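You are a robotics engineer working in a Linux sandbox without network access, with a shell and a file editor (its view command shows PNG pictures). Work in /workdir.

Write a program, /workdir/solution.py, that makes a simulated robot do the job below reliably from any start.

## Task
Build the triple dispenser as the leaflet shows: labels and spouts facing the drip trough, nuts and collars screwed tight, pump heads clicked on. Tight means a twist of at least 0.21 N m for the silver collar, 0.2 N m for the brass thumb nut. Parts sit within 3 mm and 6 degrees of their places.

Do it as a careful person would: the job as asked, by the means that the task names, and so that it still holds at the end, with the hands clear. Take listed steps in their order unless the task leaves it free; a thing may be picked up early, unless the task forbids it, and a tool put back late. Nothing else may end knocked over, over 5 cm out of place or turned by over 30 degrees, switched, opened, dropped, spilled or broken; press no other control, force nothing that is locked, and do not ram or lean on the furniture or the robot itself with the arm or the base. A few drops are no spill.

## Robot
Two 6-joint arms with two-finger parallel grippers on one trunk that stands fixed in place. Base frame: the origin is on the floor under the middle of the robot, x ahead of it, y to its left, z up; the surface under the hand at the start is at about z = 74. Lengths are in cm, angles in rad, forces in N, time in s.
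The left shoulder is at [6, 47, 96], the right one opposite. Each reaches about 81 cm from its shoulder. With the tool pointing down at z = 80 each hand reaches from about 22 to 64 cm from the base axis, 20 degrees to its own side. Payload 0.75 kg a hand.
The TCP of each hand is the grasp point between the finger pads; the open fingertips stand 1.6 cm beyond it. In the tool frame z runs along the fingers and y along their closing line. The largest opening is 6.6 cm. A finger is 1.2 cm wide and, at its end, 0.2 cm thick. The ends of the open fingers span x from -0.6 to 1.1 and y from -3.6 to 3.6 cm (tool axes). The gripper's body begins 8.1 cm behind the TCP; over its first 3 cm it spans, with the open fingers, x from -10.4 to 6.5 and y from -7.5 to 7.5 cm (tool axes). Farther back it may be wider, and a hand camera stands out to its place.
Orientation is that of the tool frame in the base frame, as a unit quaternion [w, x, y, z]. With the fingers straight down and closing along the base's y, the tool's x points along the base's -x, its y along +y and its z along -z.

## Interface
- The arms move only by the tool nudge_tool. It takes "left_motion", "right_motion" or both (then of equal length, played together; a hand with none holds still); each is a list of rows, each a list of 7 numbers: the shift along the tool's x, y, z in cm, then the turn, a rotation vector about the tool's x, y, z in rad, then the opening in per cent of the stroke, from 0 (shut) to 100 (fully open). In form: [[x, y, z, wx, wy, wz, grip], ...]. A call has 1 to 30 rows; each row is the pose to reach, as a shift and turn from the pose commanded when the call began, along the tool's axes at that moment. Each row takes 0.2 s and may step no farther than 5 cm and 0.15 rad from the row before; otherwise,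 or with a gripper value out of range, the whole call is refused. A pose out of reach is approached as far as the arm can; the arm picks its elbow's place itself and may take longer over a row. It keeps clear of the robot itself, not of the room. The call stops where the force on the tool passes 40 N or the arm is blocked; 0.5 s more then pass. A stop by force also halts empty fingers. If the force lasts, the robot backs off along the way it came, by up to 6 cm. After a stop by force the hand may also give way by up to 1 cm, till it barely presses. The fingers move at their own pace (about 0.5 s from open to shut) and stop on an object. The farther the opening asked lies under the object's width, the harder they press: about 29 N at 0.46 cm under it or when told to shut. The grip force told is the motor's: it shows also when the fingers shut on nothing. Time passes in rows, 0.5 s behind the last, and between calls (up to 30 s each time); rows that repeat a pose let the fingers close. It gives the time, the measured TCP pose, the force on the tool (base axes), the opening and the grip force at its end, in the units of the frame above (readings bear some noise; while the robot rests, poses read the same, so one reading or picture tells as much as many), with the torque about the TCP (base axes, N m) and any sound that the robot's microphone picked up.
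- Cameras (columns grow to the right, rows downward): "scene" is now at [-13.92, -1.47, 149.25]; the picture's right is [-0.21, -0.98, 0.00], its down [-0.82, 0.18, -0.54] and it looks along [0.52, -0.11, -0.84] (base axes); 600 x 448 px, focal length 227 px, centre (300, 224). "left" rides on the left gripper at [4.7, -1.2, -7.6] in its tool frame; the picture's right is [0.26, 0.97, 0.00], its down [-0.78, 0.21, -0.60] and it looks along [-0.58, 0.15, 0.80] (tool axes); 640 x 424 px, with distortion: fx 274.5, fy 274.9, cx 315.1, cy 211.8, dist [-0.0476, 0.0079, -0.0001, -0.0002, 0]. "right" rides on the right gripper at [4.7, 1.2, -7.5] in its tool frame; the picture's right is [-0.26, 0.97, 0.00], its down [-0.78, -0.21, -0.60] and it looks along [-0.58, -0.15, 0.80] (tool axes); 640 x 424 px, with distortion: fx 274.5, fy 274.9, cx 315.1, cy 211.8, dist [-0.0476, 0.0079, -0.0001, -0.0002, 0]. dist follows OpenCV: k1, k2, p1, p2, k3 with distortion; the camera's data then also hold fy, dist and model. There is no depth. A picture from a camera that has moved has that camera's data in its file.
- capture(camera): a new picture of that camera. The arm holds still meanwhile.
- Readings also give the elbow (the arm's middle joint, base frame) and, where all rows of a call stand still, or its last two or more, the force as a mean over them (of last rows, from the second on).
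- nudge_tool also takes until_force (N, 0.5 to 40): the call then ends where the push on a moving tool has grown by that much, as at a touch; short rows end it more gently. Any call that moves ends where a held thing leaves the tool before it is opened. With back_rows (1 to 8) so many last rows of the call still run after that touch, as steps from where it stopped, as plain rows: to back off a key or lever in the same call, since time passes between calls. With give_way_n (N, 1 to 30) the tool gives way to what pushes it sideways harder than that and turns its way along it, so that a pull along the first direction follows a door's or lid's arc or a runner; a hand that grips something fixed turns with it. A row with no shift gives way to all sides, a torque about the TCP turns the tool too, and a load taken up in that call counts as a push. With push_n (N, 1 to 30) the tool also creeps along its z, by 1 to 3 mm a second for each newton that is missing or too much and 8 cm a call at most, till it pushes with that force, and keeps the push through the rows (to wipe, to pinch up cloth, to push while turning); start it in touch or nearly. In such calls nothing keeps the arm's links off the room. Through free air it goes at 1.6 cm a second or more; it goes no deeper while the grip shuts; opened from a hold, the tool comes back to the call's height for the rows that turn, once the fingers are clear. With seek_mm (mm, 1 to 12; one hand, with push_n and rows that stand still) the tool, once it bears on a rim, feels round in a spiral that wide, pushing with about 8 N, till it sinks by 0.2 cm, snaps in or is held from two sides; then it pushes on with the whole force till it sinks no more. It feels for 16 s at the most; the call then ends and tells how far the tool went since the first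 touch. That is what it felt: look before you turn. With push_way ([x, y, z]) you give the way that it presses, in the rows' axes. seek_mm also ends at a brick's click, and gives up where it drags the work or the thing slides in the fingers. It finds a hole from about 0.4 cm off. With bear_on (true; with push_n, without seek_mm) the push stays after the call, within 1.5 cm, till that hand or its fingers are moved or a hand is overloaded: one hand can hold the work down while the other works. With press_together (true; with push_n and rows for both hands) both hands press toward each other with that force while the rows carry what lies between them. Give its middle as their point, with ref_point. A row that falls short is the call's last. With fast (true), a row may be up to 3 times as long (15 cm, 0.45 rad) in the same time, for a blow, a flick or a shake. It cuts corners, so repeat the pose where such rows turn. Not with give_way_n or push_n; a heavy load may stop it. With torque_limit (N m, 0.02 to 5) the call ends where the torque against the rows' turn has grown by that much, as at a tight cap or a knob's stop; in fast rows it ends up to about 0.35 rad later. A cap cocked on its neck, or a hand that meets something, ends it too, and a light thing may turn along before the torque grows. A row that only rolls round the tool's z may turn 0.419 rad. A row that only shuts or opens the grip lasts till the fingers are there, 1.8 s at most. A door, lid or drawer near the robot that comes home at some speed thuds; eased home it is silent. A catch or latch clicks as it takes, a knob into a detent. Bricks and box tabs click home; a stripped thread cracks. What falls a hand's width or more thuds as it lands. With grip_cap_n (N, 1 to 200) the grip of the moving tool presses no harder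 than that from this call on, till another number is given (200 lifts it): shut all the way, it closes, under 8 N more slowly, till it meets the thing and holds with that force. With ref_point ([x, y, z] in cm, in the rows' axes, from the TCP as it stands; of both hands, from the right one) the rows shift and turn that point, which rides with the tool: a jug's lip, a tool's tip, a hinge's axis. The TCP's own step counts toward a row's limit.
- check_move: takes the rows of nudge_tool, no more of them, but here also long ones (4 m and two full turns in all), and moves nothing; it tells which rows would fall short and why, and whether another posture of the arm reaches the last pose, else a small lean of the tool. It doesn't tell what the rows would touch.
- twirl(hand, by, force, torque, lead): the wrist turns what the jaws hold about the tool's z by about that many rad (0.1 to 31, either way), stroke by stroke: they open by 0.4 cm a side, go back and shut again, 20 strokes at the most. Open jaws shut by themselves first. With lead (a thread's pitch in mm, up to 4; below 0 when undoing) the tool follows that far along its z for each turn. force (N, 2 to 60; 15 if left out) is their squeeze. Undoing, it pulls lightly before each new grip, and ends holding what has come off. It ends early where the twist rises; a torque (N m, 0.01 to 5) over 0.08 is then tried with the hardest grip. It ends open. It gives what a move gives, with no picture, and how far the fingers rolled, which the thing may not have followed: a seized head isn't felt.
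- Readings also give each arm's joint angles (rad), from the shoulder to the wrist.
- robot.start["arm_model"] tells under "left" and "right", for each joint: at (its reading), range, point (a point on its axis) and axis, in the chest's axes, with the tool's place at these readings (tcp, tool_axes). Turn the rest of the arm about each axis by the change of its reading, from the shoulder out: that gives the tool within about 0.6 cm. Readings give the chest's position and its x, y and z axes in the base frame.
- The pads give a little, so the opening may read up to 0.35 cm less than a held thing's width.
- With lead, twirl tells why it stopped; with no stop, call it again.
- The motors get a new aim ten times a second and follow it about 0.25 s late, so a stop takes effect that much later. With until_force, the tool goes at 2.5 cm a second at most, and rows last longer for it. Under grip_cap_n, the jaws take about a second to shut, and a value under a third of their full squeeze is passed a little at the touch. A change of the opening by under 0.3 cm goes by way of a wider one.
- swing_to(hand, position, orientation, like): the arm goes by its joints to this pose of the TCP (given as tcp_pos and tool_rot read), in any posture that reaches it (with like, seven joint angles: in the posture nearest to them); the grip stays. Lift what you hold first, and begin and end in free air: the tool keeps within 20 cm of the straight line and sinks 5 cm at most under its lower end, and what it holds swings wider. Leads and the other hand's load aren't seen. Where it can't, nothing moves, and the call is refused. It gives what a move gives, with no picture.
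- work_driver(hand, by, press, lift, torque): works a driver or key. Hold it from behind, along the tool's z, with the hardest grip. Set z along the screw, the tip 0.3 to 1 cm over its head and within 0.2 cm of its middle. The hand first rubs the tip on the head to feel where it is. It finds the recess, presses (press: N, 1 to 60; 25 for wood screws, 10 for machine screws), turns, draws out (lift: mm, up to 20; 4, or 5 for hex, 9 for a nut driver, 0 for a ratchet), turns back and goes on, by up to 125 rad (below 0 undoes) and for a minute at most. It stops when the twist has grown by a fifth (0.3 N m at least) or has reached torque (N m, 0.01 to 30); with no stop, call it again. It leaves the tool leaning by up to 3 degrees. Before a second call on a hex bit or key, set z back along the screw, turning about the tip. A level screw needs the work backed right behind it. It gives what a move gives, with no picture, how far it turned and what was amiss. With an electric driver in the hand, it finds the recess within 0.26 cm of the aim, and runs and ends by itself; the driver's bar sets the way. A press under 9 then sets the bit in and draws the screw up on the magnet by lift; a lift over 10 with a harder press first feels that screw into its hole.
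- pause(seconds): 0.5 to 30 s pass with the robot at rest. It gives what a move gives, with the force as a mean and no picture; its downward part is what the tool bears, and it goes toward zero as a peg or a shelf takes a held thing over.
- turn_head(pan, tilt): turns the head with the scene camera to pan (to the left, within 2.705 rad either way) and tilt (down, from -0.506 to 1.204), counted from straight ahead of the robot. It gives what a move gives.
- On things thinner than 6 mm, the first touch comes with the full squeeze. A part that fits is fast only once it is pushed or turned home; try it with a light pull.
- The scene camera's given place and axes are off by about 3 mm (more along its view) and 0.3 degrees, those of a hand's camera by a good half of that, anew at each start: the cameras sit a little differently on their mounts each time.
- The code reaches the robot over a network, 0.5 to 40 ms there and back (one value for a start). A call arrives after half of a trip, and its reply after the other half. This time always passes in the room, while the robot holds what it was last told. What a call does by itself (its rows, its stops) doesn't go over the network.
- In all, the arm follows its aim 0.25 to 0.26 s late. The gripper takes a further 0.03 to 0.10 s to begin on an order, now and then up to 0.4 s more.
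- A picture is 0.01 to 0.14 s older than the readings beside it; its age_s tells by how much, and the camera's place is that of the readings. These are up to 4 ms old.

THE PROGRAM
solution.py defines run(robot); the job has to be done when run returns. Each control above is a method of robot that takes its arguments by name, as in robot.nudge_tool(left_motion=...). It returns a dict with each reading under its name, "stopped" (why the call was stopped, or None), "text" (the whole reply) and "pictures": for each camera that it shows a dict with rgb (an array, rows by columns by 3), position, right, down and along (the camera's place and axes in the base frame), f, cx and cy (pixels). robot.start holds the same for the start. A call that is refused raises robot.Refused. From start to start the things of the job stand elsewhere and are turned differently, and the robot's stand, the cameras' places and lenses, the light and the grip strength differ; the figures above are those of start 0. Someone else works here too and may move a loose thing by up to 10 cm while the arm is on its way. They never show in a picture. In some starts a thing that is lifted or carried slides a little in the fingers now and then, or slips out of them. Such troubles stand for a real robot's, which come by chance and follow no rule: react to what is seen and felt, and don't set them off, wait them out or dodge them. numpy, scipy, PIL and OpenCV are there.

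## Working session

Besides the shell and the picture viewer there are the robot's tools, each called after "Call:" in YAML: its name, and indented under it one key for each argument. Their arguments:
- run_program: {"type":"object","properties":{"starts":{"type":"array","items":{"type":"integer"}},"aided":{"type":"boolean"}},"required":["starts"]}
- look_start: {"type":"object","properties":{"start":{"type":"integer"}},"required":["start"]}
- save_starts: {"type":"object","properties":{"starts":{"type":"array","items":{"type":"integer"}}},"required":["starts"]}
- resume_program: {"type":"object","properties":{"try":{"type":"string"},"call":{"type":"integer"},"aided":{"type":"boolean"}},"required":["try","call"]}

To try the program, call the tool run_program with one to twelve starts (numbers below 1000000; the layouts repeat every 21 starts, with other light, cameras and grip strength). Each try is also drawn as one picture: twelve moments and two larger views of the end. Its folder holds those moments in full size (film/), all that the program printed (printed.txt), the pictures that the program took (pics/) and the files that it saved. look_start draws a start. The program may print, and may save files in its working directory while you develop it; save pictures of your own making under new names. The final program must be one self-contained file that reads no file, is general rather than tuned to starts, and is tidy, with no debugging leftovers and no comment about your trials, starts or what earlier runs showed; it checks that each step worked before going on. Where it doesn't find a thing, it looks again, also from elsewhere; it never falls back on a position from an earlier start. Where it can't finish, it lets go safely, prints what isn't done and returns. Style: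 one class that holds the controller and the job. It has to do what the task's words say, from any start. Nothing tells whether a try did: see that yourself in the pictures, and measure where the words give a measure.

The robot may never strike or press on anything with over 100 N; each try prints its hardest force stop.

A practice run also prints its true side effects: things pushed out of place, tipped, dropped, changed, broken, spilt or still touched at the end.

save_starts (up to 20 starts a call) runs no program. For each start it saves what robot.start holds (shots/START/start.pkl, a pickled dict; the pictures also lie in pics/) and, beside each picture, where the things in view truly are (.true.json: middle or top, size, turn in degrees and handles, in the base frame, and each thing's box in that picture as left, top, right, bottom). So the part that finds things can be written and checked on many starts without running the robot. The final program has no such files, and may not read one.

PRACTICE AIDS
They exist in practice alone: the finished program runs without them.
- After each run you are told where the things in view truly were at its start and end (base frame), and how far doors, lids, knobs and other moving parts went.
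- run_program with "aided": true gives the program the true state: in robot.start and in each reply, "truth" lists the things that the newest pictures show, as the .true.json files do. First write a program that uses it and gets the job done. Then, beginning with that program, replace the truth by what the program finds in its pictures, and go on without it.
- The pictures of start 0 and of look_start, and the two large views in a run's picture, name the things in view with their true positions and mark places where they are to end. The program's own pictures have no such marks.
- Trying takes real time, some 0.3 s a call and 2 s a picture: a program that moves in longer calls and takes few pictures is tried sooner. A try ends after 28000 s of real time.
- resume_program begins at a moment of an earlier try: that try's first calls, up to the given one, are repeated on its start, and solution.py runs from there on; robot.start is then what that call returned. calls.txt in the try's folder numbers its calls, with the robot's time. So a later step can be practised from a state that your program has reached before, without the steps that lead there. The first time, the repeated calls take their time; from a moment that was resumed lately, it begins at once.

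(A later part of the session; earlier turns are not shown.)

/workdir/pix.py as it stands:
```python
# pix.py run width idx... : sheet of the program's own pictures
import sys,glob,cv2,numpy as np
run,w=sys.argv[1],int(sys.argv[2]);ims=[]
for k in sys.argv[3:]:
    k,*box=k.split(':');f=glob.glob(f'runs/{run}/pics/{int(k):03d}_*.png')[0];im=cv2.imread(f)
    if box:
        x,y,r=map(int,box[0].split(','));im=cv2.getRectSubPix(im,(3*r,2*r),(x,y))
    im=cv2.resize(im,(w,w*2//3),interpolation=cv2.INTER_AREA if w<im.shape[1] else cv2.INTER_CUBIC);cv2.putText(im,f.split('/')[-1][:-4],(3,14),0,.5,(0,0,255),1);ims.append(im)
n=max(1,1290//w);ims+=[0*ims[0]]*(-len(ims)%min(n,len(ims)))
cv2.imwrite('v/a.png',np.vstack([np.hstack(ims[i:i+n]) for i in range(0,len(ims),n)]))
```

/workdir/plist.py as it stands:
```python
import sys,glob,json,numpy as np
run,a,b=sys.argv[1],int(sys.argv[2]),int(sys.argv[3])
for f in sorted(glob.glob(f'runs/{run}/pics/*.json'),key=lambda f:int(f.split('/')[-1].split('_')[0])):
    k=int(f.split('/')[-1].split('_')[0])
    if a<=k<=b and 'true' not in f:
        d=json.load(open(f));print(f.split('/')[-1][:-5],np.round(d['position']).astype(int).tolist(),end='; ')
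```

View /workdir/v/a.png

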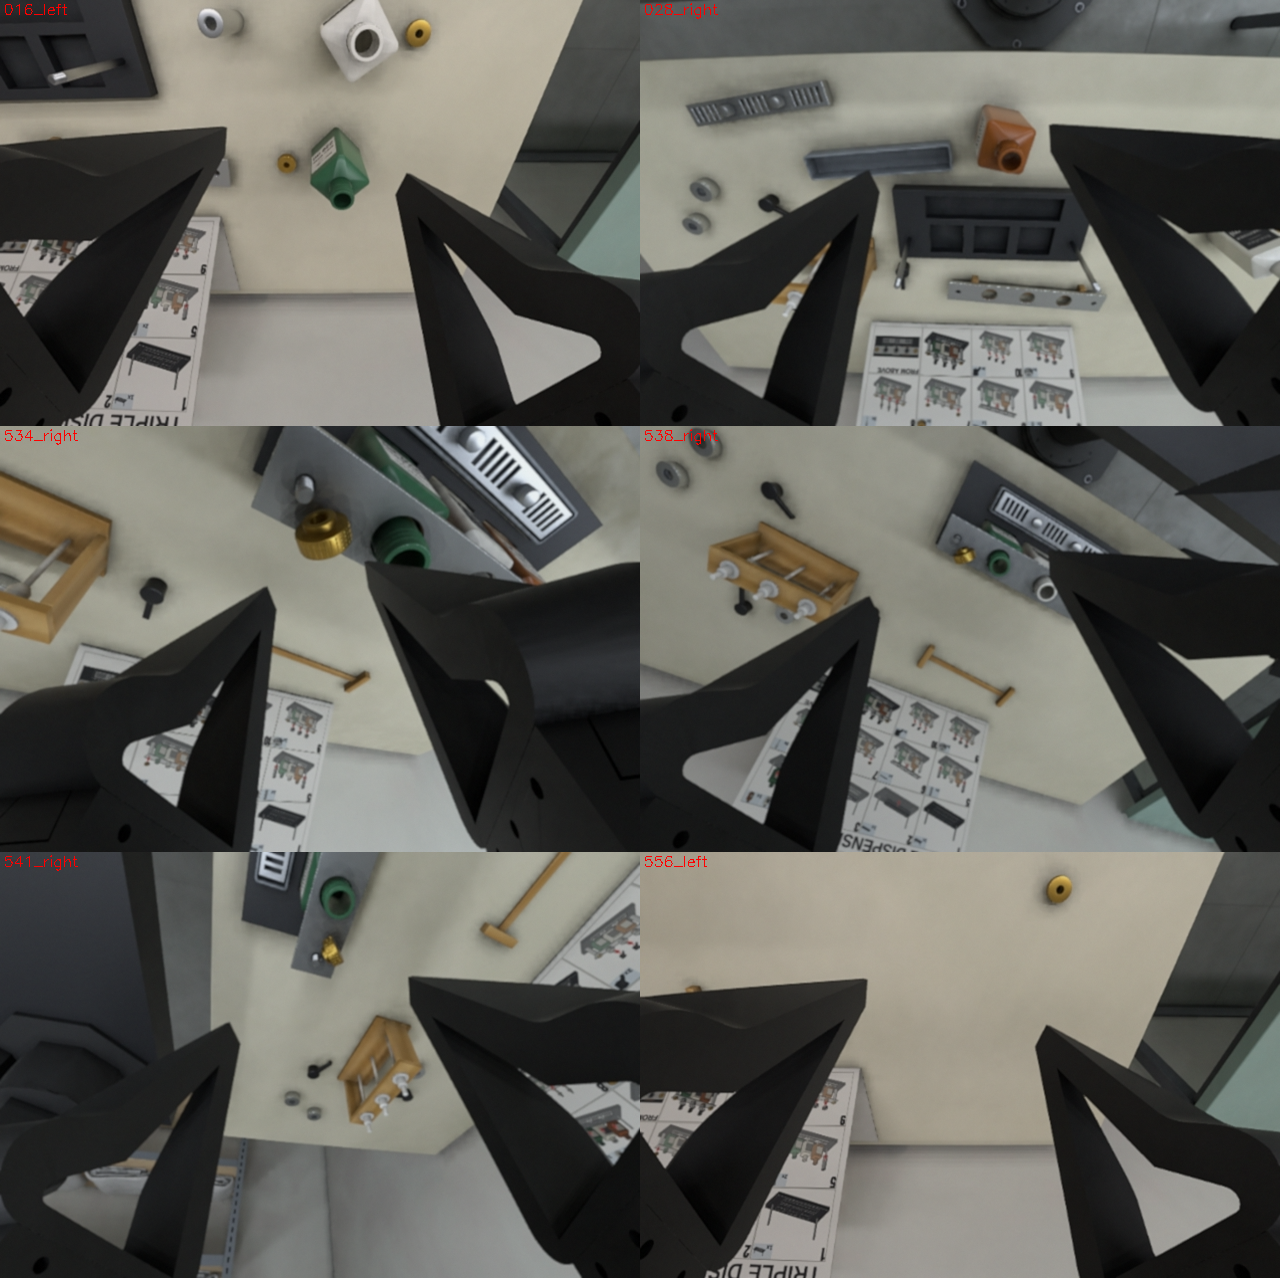

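```bash
cd /workdir; rm -f v/a.png; python3 pix.py 025_start20 426 505 507:340,130,110 514:330,130,70 515:320,130,110 519:330,130,70 520:320,130,110; sed -n 458,488p runs/025_start20/calls.txt | tr '\n' ';'; cat src/c_parts.py
```

```text
458 692.3 s nudge_tool;459 692.3 s capture;460 694.4 s nudge_tool;461 694.4 s capture;462 695.5 s nudge_tool;463 696.2 s nudge_tool;464 697.5 s nudge_tool;465 699.1 s nudge_tool;466 702.4 s nudge_tool;467 706.6 s nudge_tool;468 706.7 s capture;469 707.3 s capture;470 709.4 s nudge_tool;471 710.5 s nudge_tool;472 711.6 s nudge_tool;473 711.6 s capture;474 712.2 s capture;475 713.7 s nudge_tool;476 714.8 s nudge_tool;477 716.5 s nudge_tool;478 717.5 s nudge_tool;479 726.9 s nudge_tool;480 728.2 s nudge_tool;481 729.0 s nudge_tool;482 730.8 s nudge_tool;483 731.6 s nudge_tool;484 732.4 s nudge_tool;485 733.7 s nudge_tool;486 735.2 s nudge_tool;487 735.2 s capture;488 737.2 s nudge_tool;

# ------------------------------------------------------------------ the parts

# The rack's frame has x along the row of bottles and the trough on its -y side.
PLATE, POCKET, ROW, GUTTER, PITCH, ROD, ROD_TOP = 2.1, 0.75, 2.24, -3.46, 7.0, 12.8, 12.5
BOTTLE, SLEEVE, BAR, NUT, COLLAR, FLANGE, PUMP = 12.6, 8.6, 0.5, 1.3, 1.8, 9.55, 12.9
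STAND, HOLES = 10.6, (-5.5, 0.0, 5.5)
OPEN, TIP, PAD = 6.62, 1.58, 0.28
SLIDING, CARRYING, FITTING = range(3)
ALONG, ACROSS = (0, 180), (90, 270)


def rack_shape():
    shape = Shape().filler(-14.8, 14.8, -6.25, 6.25, 0, POCKET)
    for y0, y1 in ((-6.25, GUTTER - 1.92), (GUTTER + 1.92, ROW - 2.71), (ROW + 2.71, 6.25)):
        shape.filler(-14.8, 14.8, y0, y1, 0, PLATE)
    for side in (-1, 1):
        shape.filler(*sorted((side * 2.71, side * 4.29)), -1.6, 6.25, 0, PLATE)
        shape.filler(*sorted((side * 9.71, side * 14.8)), -1.6, 6.25, 0, PLATE)
        shape.filler(*sorted((side * 10.12, side * 14.8)), -6.25, 0, 0, PLATE)
        shape.round(side * ROD, ROW, 0.39, PLATE, ROD_TOP, top=0.3, foot=0)
    shape.rim(0, 0, 14.8, 6.25, 0, PLATE).rim(0, 0, 14.8, 6.25, 0, 0.22, 0.5)
    for x, y, a, b in [(0, GUTTER, 10.12, 1.92)] + [(k * PITCH, ROW, 2.71, 2.71) for k in (-1, 0, 1)]:
        shape.rim(x, y, a, b, 0, PLATE, 0.7).rim(x, y, a, b, 0, POCKET, 0.15)
    return shape


def trough_shape():
    shape = Shape().filler(-9.8, 9.8, -1.7, 1.7, 0, 0.28)
    for side in (-1, 1):
        shape.filler(-9.7, 9.7, *sorted((side * 1.52, side * 1.8)), 0.1, 2.55)
        shape.filler(*sorted((side * 9.72, side * 10)), -1.5, 1.5, 0.1, 2.55)
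    shape.walls.append((0, 0, 10, 1.8, 0.4, 0, 2.6, 0.5))
    return shape.rim(0, 0, 10, 1.8, 0.4, 2.55).rim(0, 0, 10, 1.8, 0.4, 0.1, 0.5).rim(0, 0, 9.72, 1.52, 0.1, 2.55)


def grid_shape():
    shape = Shape().solid(0, 0, 9.5, 1.4, 0, 1.85, 2.05, foot=0, wall=0).rim(0, 0, 9.45, 1.36, 0, 1.85, 0.8)
    for side in (-1, 1):
        shape.round(side * 3.5, 0, 0.66, 2.05, 3.4, foot=0.3).solid(side * 9.4, 0, 0.1, 1.4, 0, 0, 1.85, 0, 0.3, 0.5)
    for x in (k * PITCH + slot * 0.8 for k in (-1, 0, 1) for slot in range(-2, 3)):
        for edge, z in product((x - 0.24, x + 0.24), (1.85, 2.05)):
            shape.line((edge, -0.8, z), (edge, 0.8, z), 0.3, 0.5)
    return shape


def bottle_shape():
    shape = Shape().solid(0, 0, 2.6, 2.6, 0.6, 0.1, 8.7).solid(0, 0, 1.9, 1.9, 0.6, 8.7, 9.4, 0, 0, 0)
    return shape.round(0, 0, 1.22, 9.4, BOTTLE, foot=0, wall=0.5).ring(0, 0, 0.93, BOTTLE, 2)


def bar_shape():
    shape = Shape().solid(0, 0, 14.6, 2.15, 0, 0, BAR, foot=0.5, wall=0)
    for x, r in ((-ROD, 0.45), (-PITCH, 1.44), (0, 1.44), (PITCH, 1.44), (ROD, 0.45)):
        shape.ring(x, 0, r, BAR)
    return shape


def ring_shape(outer, hole, bore, height, side=1.0):
    return Shape().round(0, 0, outer, 0, height, foot=0.3, wall=side).ring(0, 0, hole, height).ring(0, 0, bore, 0)


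def nut_shape():
    shape = Shape().round(0, 0, 1.3, 0.38, NUT, foot=0.5).round(0, 0, 0.78, 0, 0.38, top=0)
    return shape.ring(0, 0, 0.41, NUT).ring(0, 0, 0.48, 0)


def pump_shape():
    shape = Shape().round(0, 0, 0.2, 0, 7, top=0, foot=0.5, wall=1.5).round(0, 0, 0.6, 7, FLANGE, top=0, foot=0, wall=0.5)
    shape.round(0, 0, 1.24, FLANGE, 9.73, foot=0.5, wall=0)
    return shape.round(0, 0, 0.68, 9.73, 11.1, foot=0.3).round(0, 0, 0.32, 11.1, PUMP, foot=0.3)


def head_shape():
    shape = Shape().round(0, 0, 1.2, 0, 2, foot=0.2, wall=0.5).ring(0, 0, 0.38, 0)
    return shape.solid(0, -2.7, 0.35, 1.7, 0, 1.3, 1.85, foot=0.5)


def stand_shape():
    shape = Shape().solid(0, 0, 8.5, 2, 0, 9.85, STAND, foot=0.5).solid(0, 0, 8.5, 3.5, 0, 0, 0.7, foot=0.5)
    return shape.filler(-8.5, -7.8, -2, 2, 0, 10).filler(7.8, 8.5, -2, 2, 0, 10)


def rest_shape():
    shape = Shape().filler(-10, 10, -0.7, 0.7, 0, 0.6)
    return shape.filler(-10.9, -9.5, -2.7, 2.7, 0, 1.4).filler(9.5, 10.9, -2.7, 2.7, 0, 1.4)


def leaflet_shape():
    shape = Shape().filler(-21.2, 21.2, 0, 6, 0, 1).line((-21.2, -0.1, 0.3), (21.2, -0.1, 0.3), pitch=1)
    for side in (-21.3, 21.3):
        shape.line((side, 0, 0.3), (side, 15.4, 26.3), pitch=1)
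    for step in range(10):
        shape.filler(-21.2, 21.2, 1.54 * step, 1.54 * step + 2, 2.63 * step, 2.63 * step + 2.63)
    return shape


class Grip:
    """Where the pads hold a part: a spot, the lowest level of the fingertips, the width, the closing lines.

    firm tells what the grip is good for: SLIDING the part, also CARRYING it, or also FITTING it.
    """

    def __init__(self, spot, floor, width, ways=(0,), spare=2.4, leans=(0,), cost=0.0, firm=FITTING, steepest=56):
        self.spot, self.room, self.width, self.ways = np.array(spot, float), spot[2] - floor, width, np.radians(ways)
        self.opening, self.loose, self.rest = min(width + spare, OPEN), width + 1.0, pose()
        self.leans, self.cost, self.firm, self.steepest = np.radians(leans), cost, firm, steepest

    def tool(self, way, pitch, lean=0.0):
        """The tool's pose in the part's frame."""
        rot = turn((0, 0, way - np.pi / 2)) @ turn((lean, 0, 0)) @ turn((0, pitch, 0)) @ DOWN
        depth = (self.room - 0.5 * abs(rot[2, 0])) / max(-rot[2, 2], 0.05)
        return inv(self.rest) @ pose(apply(self.rest, self.spot) - rot @ (PAD, 0, TIP - np.clip(depth, 0.1, 1.3)), rot)


class Fall:
    """How a fallen part lies, tilted by some degrees about an axis, and the tilts at which it may be let go.

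    Its grips are given by a spot, how far the fingertips reach below that, the width and the closing lines.
    """

    def __init__(self, tilt, onward, *grips, axis=(1, 0, 0)):
        self.tilt, self.onward, self.axis = tilt, onward, np.array(axis, float)
        self.grips = [Grip(spot, spot[2] - room, width, ways, 2.0, cost=0.5 * k, firm=CARRYING)
                      for k, (spot, room, width, ways) in enumerate(grips)]


class Kind:
    """A kind of thing: its shape and paint, the levels and turns at which it is sought, and its grips.

    alike tells how many turns about the upright look the same, 0 for a round thing; doubts are turns
    in degrees that colour alone does not tell apart; falls are the ways in which it may lie after a drop.
    """

    def __init__(self, name, shape, paint, levels, alike, grips=(), turns=None, doubts=(0,), falls=()):
        self.name, self.shape, self.paint, self.levels, self.alike, self.grips = name, shape, paint, levels, alike, grips
        self.turns, self.doubts, self.falls = turns or (0, 2 * np.pi / alike if alike else 0), doubts, falls
        self.length = np.abs(shape.corners[..., :2]).max()
        self.size = max(self.length, shape.middle[2])
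        for fall in falls:
            fall.rest = shape.tilted(fall.axis * fall.tilt)
            for grip in fall.grips:
                grip.rest = fall.rest

    def fall_of(self, T):
        """How a thing of this kind lies at the pose T; None if it stands."""
        return max(self.falls, key=lambda fall: fall.rest[2, :3] @ T[2, :3], default=None) if T[2, 2] < 0.9 else None


def bottle_kind(name, paint):
    neck = Grip((0, 0, 11.6), 10.5, 2.44, range(0, 360, 15))
    return Kind(name, bottle_shape(), paint, [4, 8, 11.5], 1, [neck], (0, np.pi / 2), (0, -30, 30),
                [Fall(90, (0,), *[((0, 0, z), 1.2, 5.2, ALONG) for z in (6.3, 3.5)])])


KINDS = {kind.name: kind for kind in (
    Kind("rack", rack_shape(), "black", [0.6], 1, [Grip((0, -1, 1.7), 1.0, 1.07, ACROSS, 1.8, (0, -8, 8))] + [
        Grip((x, 1.6, 1.7), 1.0, 1.58, ALONG, 1.8, (0, -8, 8), 1.5) for x in (-3.5, 3.5)], (0, np.pi), (0, 180)),
    Kind("leaflet", leaflet_shape(), "white", [0.5], 1, turns=(-2.0, -1.1)),
    Kind("stand", stand_shape(), "wood", [0.5, 10.3], 2, [Grip((x, 0, 10.2), 9.4, 4.0, ACROSS) for x in (0, -2.8, 2.8)]),
    Kind("rest", rest_shape(), "wood", [1.0], 2),
    bottle_kind("shampoo", "brown"), bottle_kind("conditioner", "white"), bottle_kind("body wash", "green"),
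    Kind("bar", bar_shape(), "steel", [0.4], 2, [Grip((0, 0, 0.3), -0.5, 4.3, ACROSS, 1.6)] + [
        grip for side in (-1, 1) for grip in (
            Grip((3.5 * side, 0, 0.3), -0.5, 4.3, ACROSS, 1.6, cost=0.6),
            Grip((3.5 * side, 0, 0.3), -0.25, 4.25, ALONG, 2.0, (0, -5, 5, -10, 10), 1.5, CARRYING, 35),
            Grip((13.3 * side, 0, 0.3), -0.5, 4.3, ACROSS, 1.4, (0, -6, 6, -12, 12), firm=SLIDING))]),
    Kind("trough", trough_shape(), "steel", [0.2], 2, [
        Grip((x, 0, 2.2), 1.5, 3.6, ACROSS, cost=abs(x) / 6) for x in (0, -3, 3)], falls=[
        Fall(90, (35, 45), *[((x, 1.5, 1.28), 0.9, 2.55, ACROSS) for x in (0, -3, 3)]),
        Fall(180, (123, -123), *[((x, 0, 0.4), 0.6, 3.6, ACROSS) for x in (0, -3, 3)])]),
    Kind("grid", grid_shape(), "steel", [2.0], 2, [
        Grip((x, 0, 2.9), 2.15, 1.32, range(0, 360, 15), 1.4) for x in (-3.5, 3.5)], falls=[
        Fall(tilt, (0, 15, 28), *[((x, 0, 2.9), 0.65, 1.32, ALONG) for x in (-3.5, 3.5)]) for tilt in (90, 119)] + [
        Fall(180, (135, -135), *[((x, 0, 1.95), 0.5, 2.8, ACROSS) for x in (0, -3, 3)])]),
    Kind("sleeve", ring_shape(1.07, 0.52, 0.52, SLEEVE, 0.5), "steel", [8.4], 0, [Grip((0, 0, 7.5), 6.3, 2.14)],
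         falls=[Fall(90, (0,), *[((0, 0, z), 0.95, 2.14, ALONG) for z in (5.8, 7.5, 3.5)])]),
    Kind("nut", nut_shape(), "brass", [0.8], 0, [Grip((0, 0, 0.8), 0.2, 2.6)],
         falls=[Fall(90, (0, 15), ((0, 0, 0.8), 0.65, 2.6, ALONG)), Fall(180, (90,), ((0, 0, 0.7), 0.55, 2.6, ALONG))]),
    Kind("collar", ring_shape(1.66, 0.74, 1.35, COLLAR), "steel", [1.2], 0, [Grip((0, 0, 1.2), 0.3, 3.32)],
         falls=[Fall(90, (0, 15), ((0, 0, 1.0), 0.8, 3.32, ALONG)), Fall(180, (90,), ((0, 0, 0.9), 0.75, 3.32, ALONG))]),
    Kind("head", head_shape(), "black", [1.6], 1, [
        Grip((0, 0, 1.3), 0.3, 2.4, [way + off for way in ALONG for off in (0, -15, 15, -30, 30)]),
        Grip((0, 0, 1.3), 0.3, 2.4, [way + off for way in ALONG for off in (-45, 45)], cost=1.5),
        Grip((0, 0, 1.3), 0.3, 2.4, [way + off for way in ALONG for off in (-55, 55)], 4.2, cost=3.0, firm=CARRYING),
        Grip((0, -1.6, 1.55), 0.5, 5.6, ACROSS, cost=5.0)], falls=[
        Fall(90, (0, 15, 33), ((0, -1.6, 1.55), 0.95, 5.6, ACROSS), ((0, 0, 1), 0.45, 2.0, ALONG), axis=(0, side, 0)) for side in (-1, 1)] + [
        Fall(180, (90, -90), ((0, -1.6, 1.45), 0.5, 5.6, ACROSS), ((0, 0, 0.7), 0.8, 2.4, ALONG), axis=(0, 1, 0))]),
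    Kind("pump", pump_shape(), "white", [9.6], 0, [Grip((0, 0, 10.7), 9.85, 1.36, spare=0.9)],
         falls=[Fall(84, (), ((0, 0, 10.6), 0.7, 1.36, ALONG))]),
)}
FURNITURE = ("rack", "stand", "rest", "leaflet")
BOTTLES = ("shampoo", "conditioner", "body wash")
STOCK = ({"stand": 1, "shampoo": 1, "body wash": 1, "trough": 1, "grid": 1, "bar": 1, "nut": 2},
         {"conditioner": 1, "head": 3, "sleeve": 2, "collar": 3})
NEEDED = {"trough": 1, "grid": 1, **dict.fromkeys(BOTTLES, 1), "sleeve": 2, "bar": 1, "nut": 2, "pump": 3, "collar": 3, "head": 3}
```

View /workdir/v/a.png

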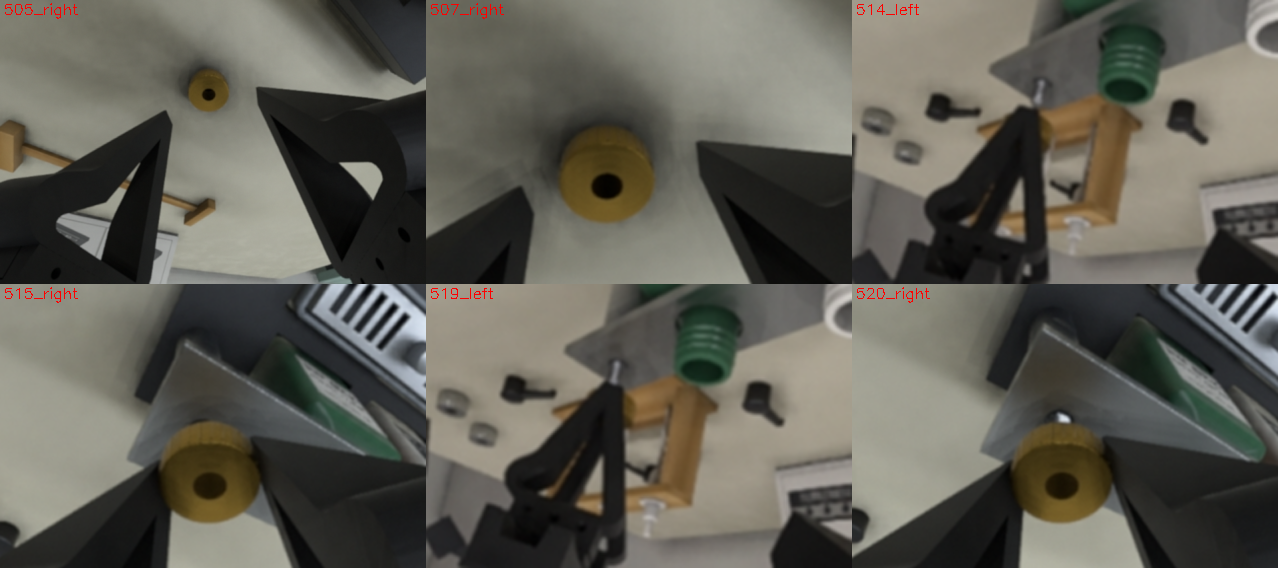

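```bash
cd /workdir; python3 plist.py 025_start53 38 190; echo; echo; python3 plist.py 025_start61 300 480
```

```text
040_left [31, 16, 88]; 042_left [31, 16, 85]; 051_left [39, 52, 86]; 060_right [31, -13, 87]; 062_right [32, -12, 84]; 072_right [41, -33, 85]; 081_right [43, -12, 87]; 083_right [44, -12, 84]; 109_right [48, -46, 108]; 111_right [55, -36, 100]; 114_right [50, -43, 96]; 116_right [48, -35, 93]; 119_right [49, -45, 88]; 121_right [49, -46, 85]; 141_right [49, -46, 88]; 143_right [48, -46, 85]; 154_right [58, -56, 78]; 163_right [59, -47, 109]; 166_right [58, -36, 100]; 168_right [64, -49, 96]; 170_right [57, -55, 94]; 173_right [60, -45, 87]; 175_right [59, -44, 84]; 180_right [57, -47, 85]; 189_right [59, -47, 109]; 

304_right [14, -17, 90]; 305_left [30, 2, 96]; 308_right [14, -17, 90]; 309_left [30, 2, 96]; 312_left [30, 2, 96]; 325_left [30, 2, 98]; 328_left [26, 23, 90]; 330_left [26, 22, 87]; 335_left [40, 0, 89]; 345_right [41, -8, 93]; 347_right [41, -8, 90]; 354_left [19, 1, 101]; 355_right [31, -23, 103]; 362_left [19, 1, 101]; 363_right [31, -24, 103]; 377_right [31, -24, 95]; 379_left [33, 33, 93]; 381_left [33, 33, 90]; 388_right [20, -16, 101]; 389_left [32, 8, 103]; 394_right [20, -16, 100]; 395_left [32, 8, 103]; 412_right [20, -16, 100]; 413_left [33, 7, 102]; 420_right [20, -16, 100]; 421_left [32, 8, 103]; 429_left [32, 8, 102]; 444_left [32, 8, 95]; 449_right [25, -6, 111]; 451_right [35, -7, 105]; 453_right [20, -3, 98]; 456_left [24, 8, 97]; 458_left [23, 18, 111]; 460_left [45, 21, 110]; 462_left [47, 42, 110]; 465_left [35, 44, 111]; 467_left [23, 42, 111]; 469_right [63, -19, 99]; 472_right [52, -12, 93]; 474_right [52, -16, 94]; 476_right [52, -11, 93]; 478_right [23, -18, 111]; 480_right [45, -21, 110]; 
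```

```bash
cd /workdir; rm -f v/a.png; python3 pix.py 025_start53 426 83 114 116 119 121 143 154 168 170 173 175 180; tail -3 runs/025_start53/calls.txt; ls runs/025_start53/pics | sort -n | tail -2
```

```text
491 927.6 s nudge_tool
492 930.2 s nudge_tool
493 933.8 s nudge_tool
532_right.json
532_right.png
```

View /workdir/v/a.png

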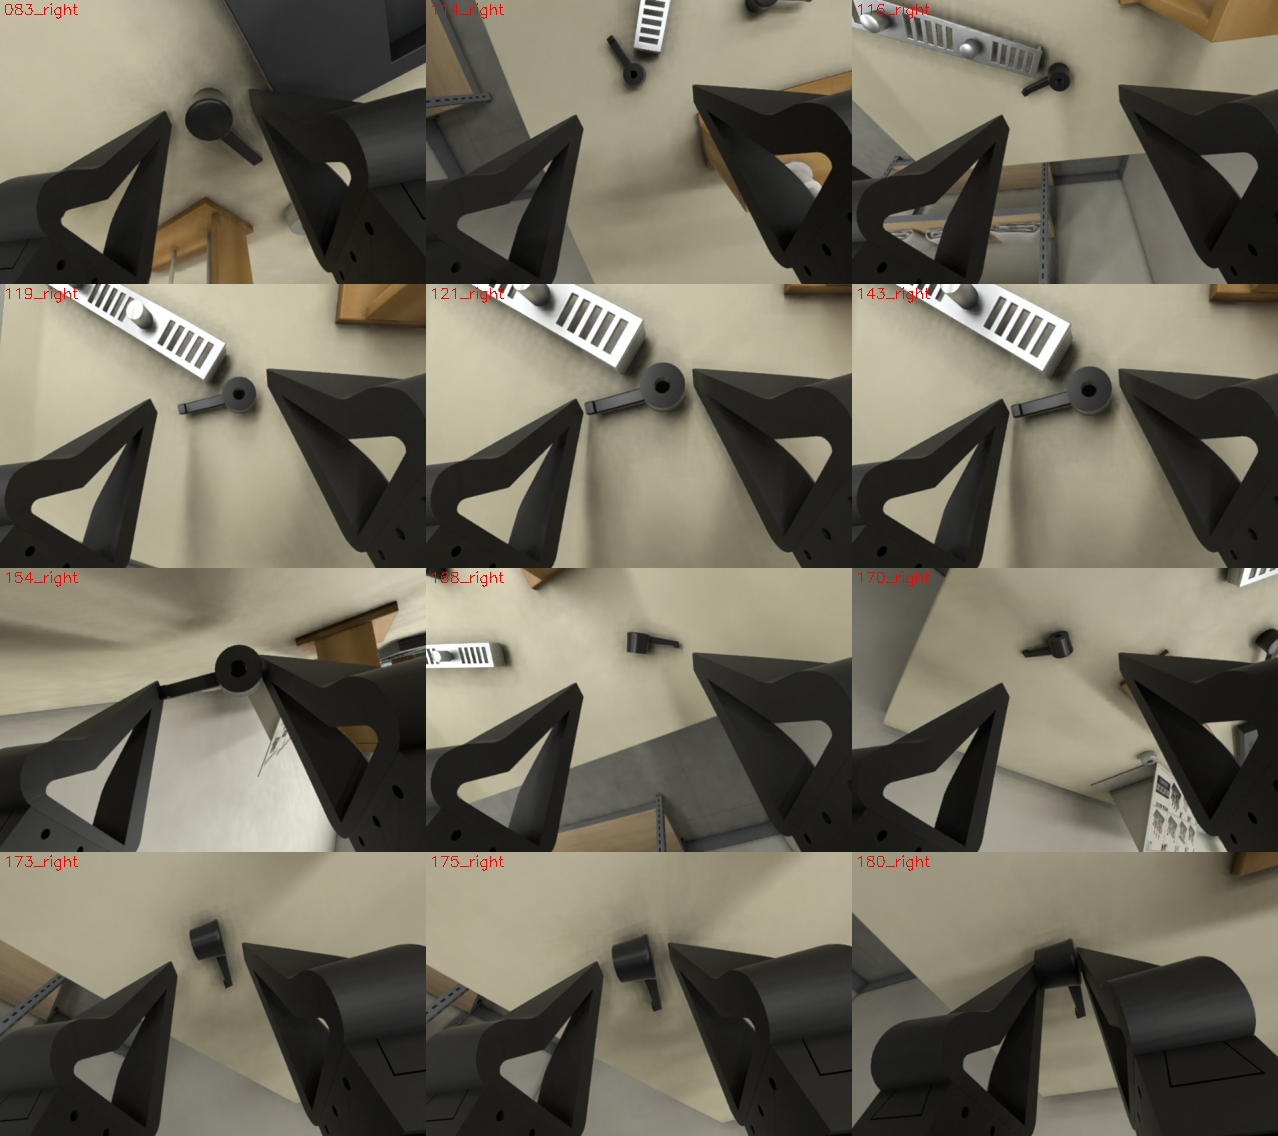

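```bash
cd /workdir; python3 plist.py 025_start53 186 330; rm -f v/a.png; python3 pix.py 025_start53 426 $(ls runs/025_start53/pics | grep png | cut -d_ -f1 | sort -n | awk '$1>=189' | head -15)
```

```text
189_right [59, -47, 109]; 192_right [58, -36, 100]; 194_right [64, -49, 95]; 196_right [62, -38, 93]; 200_right [63, -48, 88]; 202_right [64, -48, 90]; 216_right [58, -47, 87]; 219_right [58, -46, 84]; 228_right [57, -47, 86]; 238_right [59, -47, 109]; 240_right [58, -36, 100]; 243_right [61, -47, 96]; 246_right [63, -38, 94]; 249_right [64, -48, 88]; 252_right [65, -48, 89]; 265_right [58, -46, 87]; 267_right [58, -47, 84]; 273_right [57, -47, 85]; 282_right [59, -47, 109]; 284_right [58, -36, 100]; 286_right [64, -49, 96]; 288_right [62, -39, 93]; 292_right [63, -48, 88]; 294_right [64, -48, 89]; 307_right [58, -47, 87]; 309_right [58, -47, 84]; 315_right [57, -47, 85]; 324_right [59, -47, 109]; 326_right [58, -36, 100]; 328_right [64, -49, 95]; 330_right [62, -39, 93]; 
```

View /workdir/v/a.png

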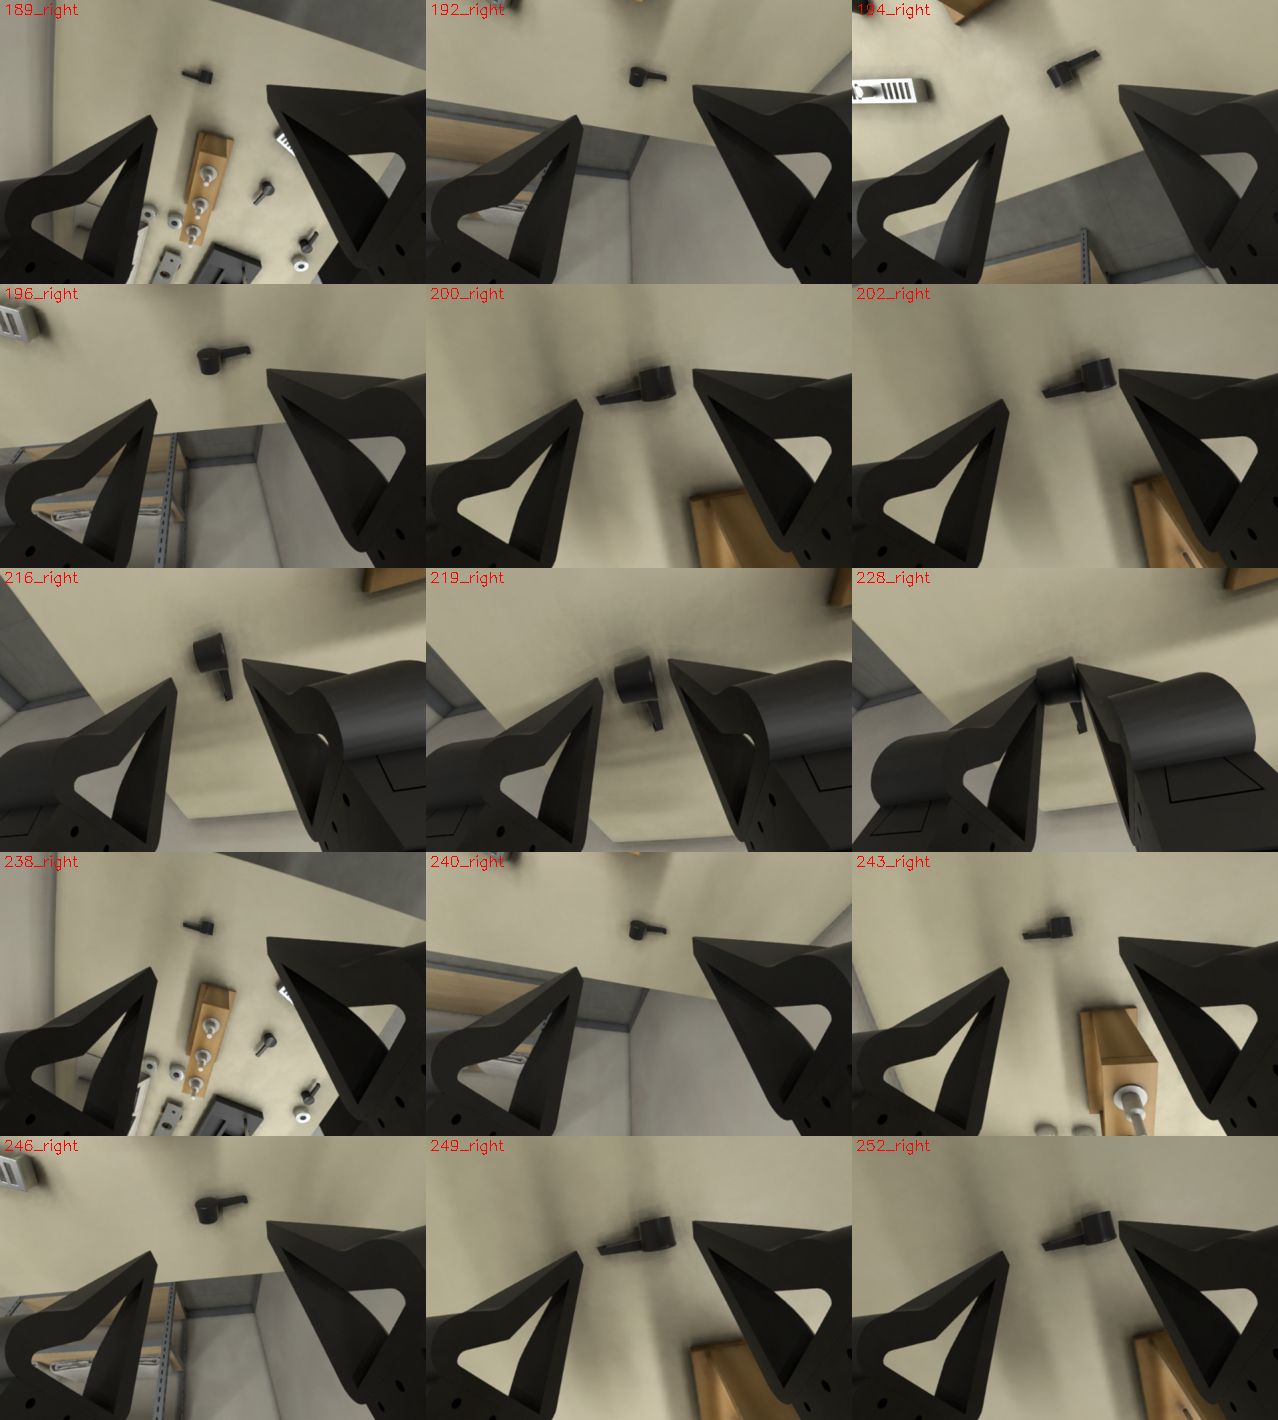

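```bash
cd /workdir; rm -f v/a.png; python3 pix.py 025_start61 426 381 389 395 412:330,130,90 413 420:330,130,90 421 429 444 449 451 456
```

```text
(no output)
```

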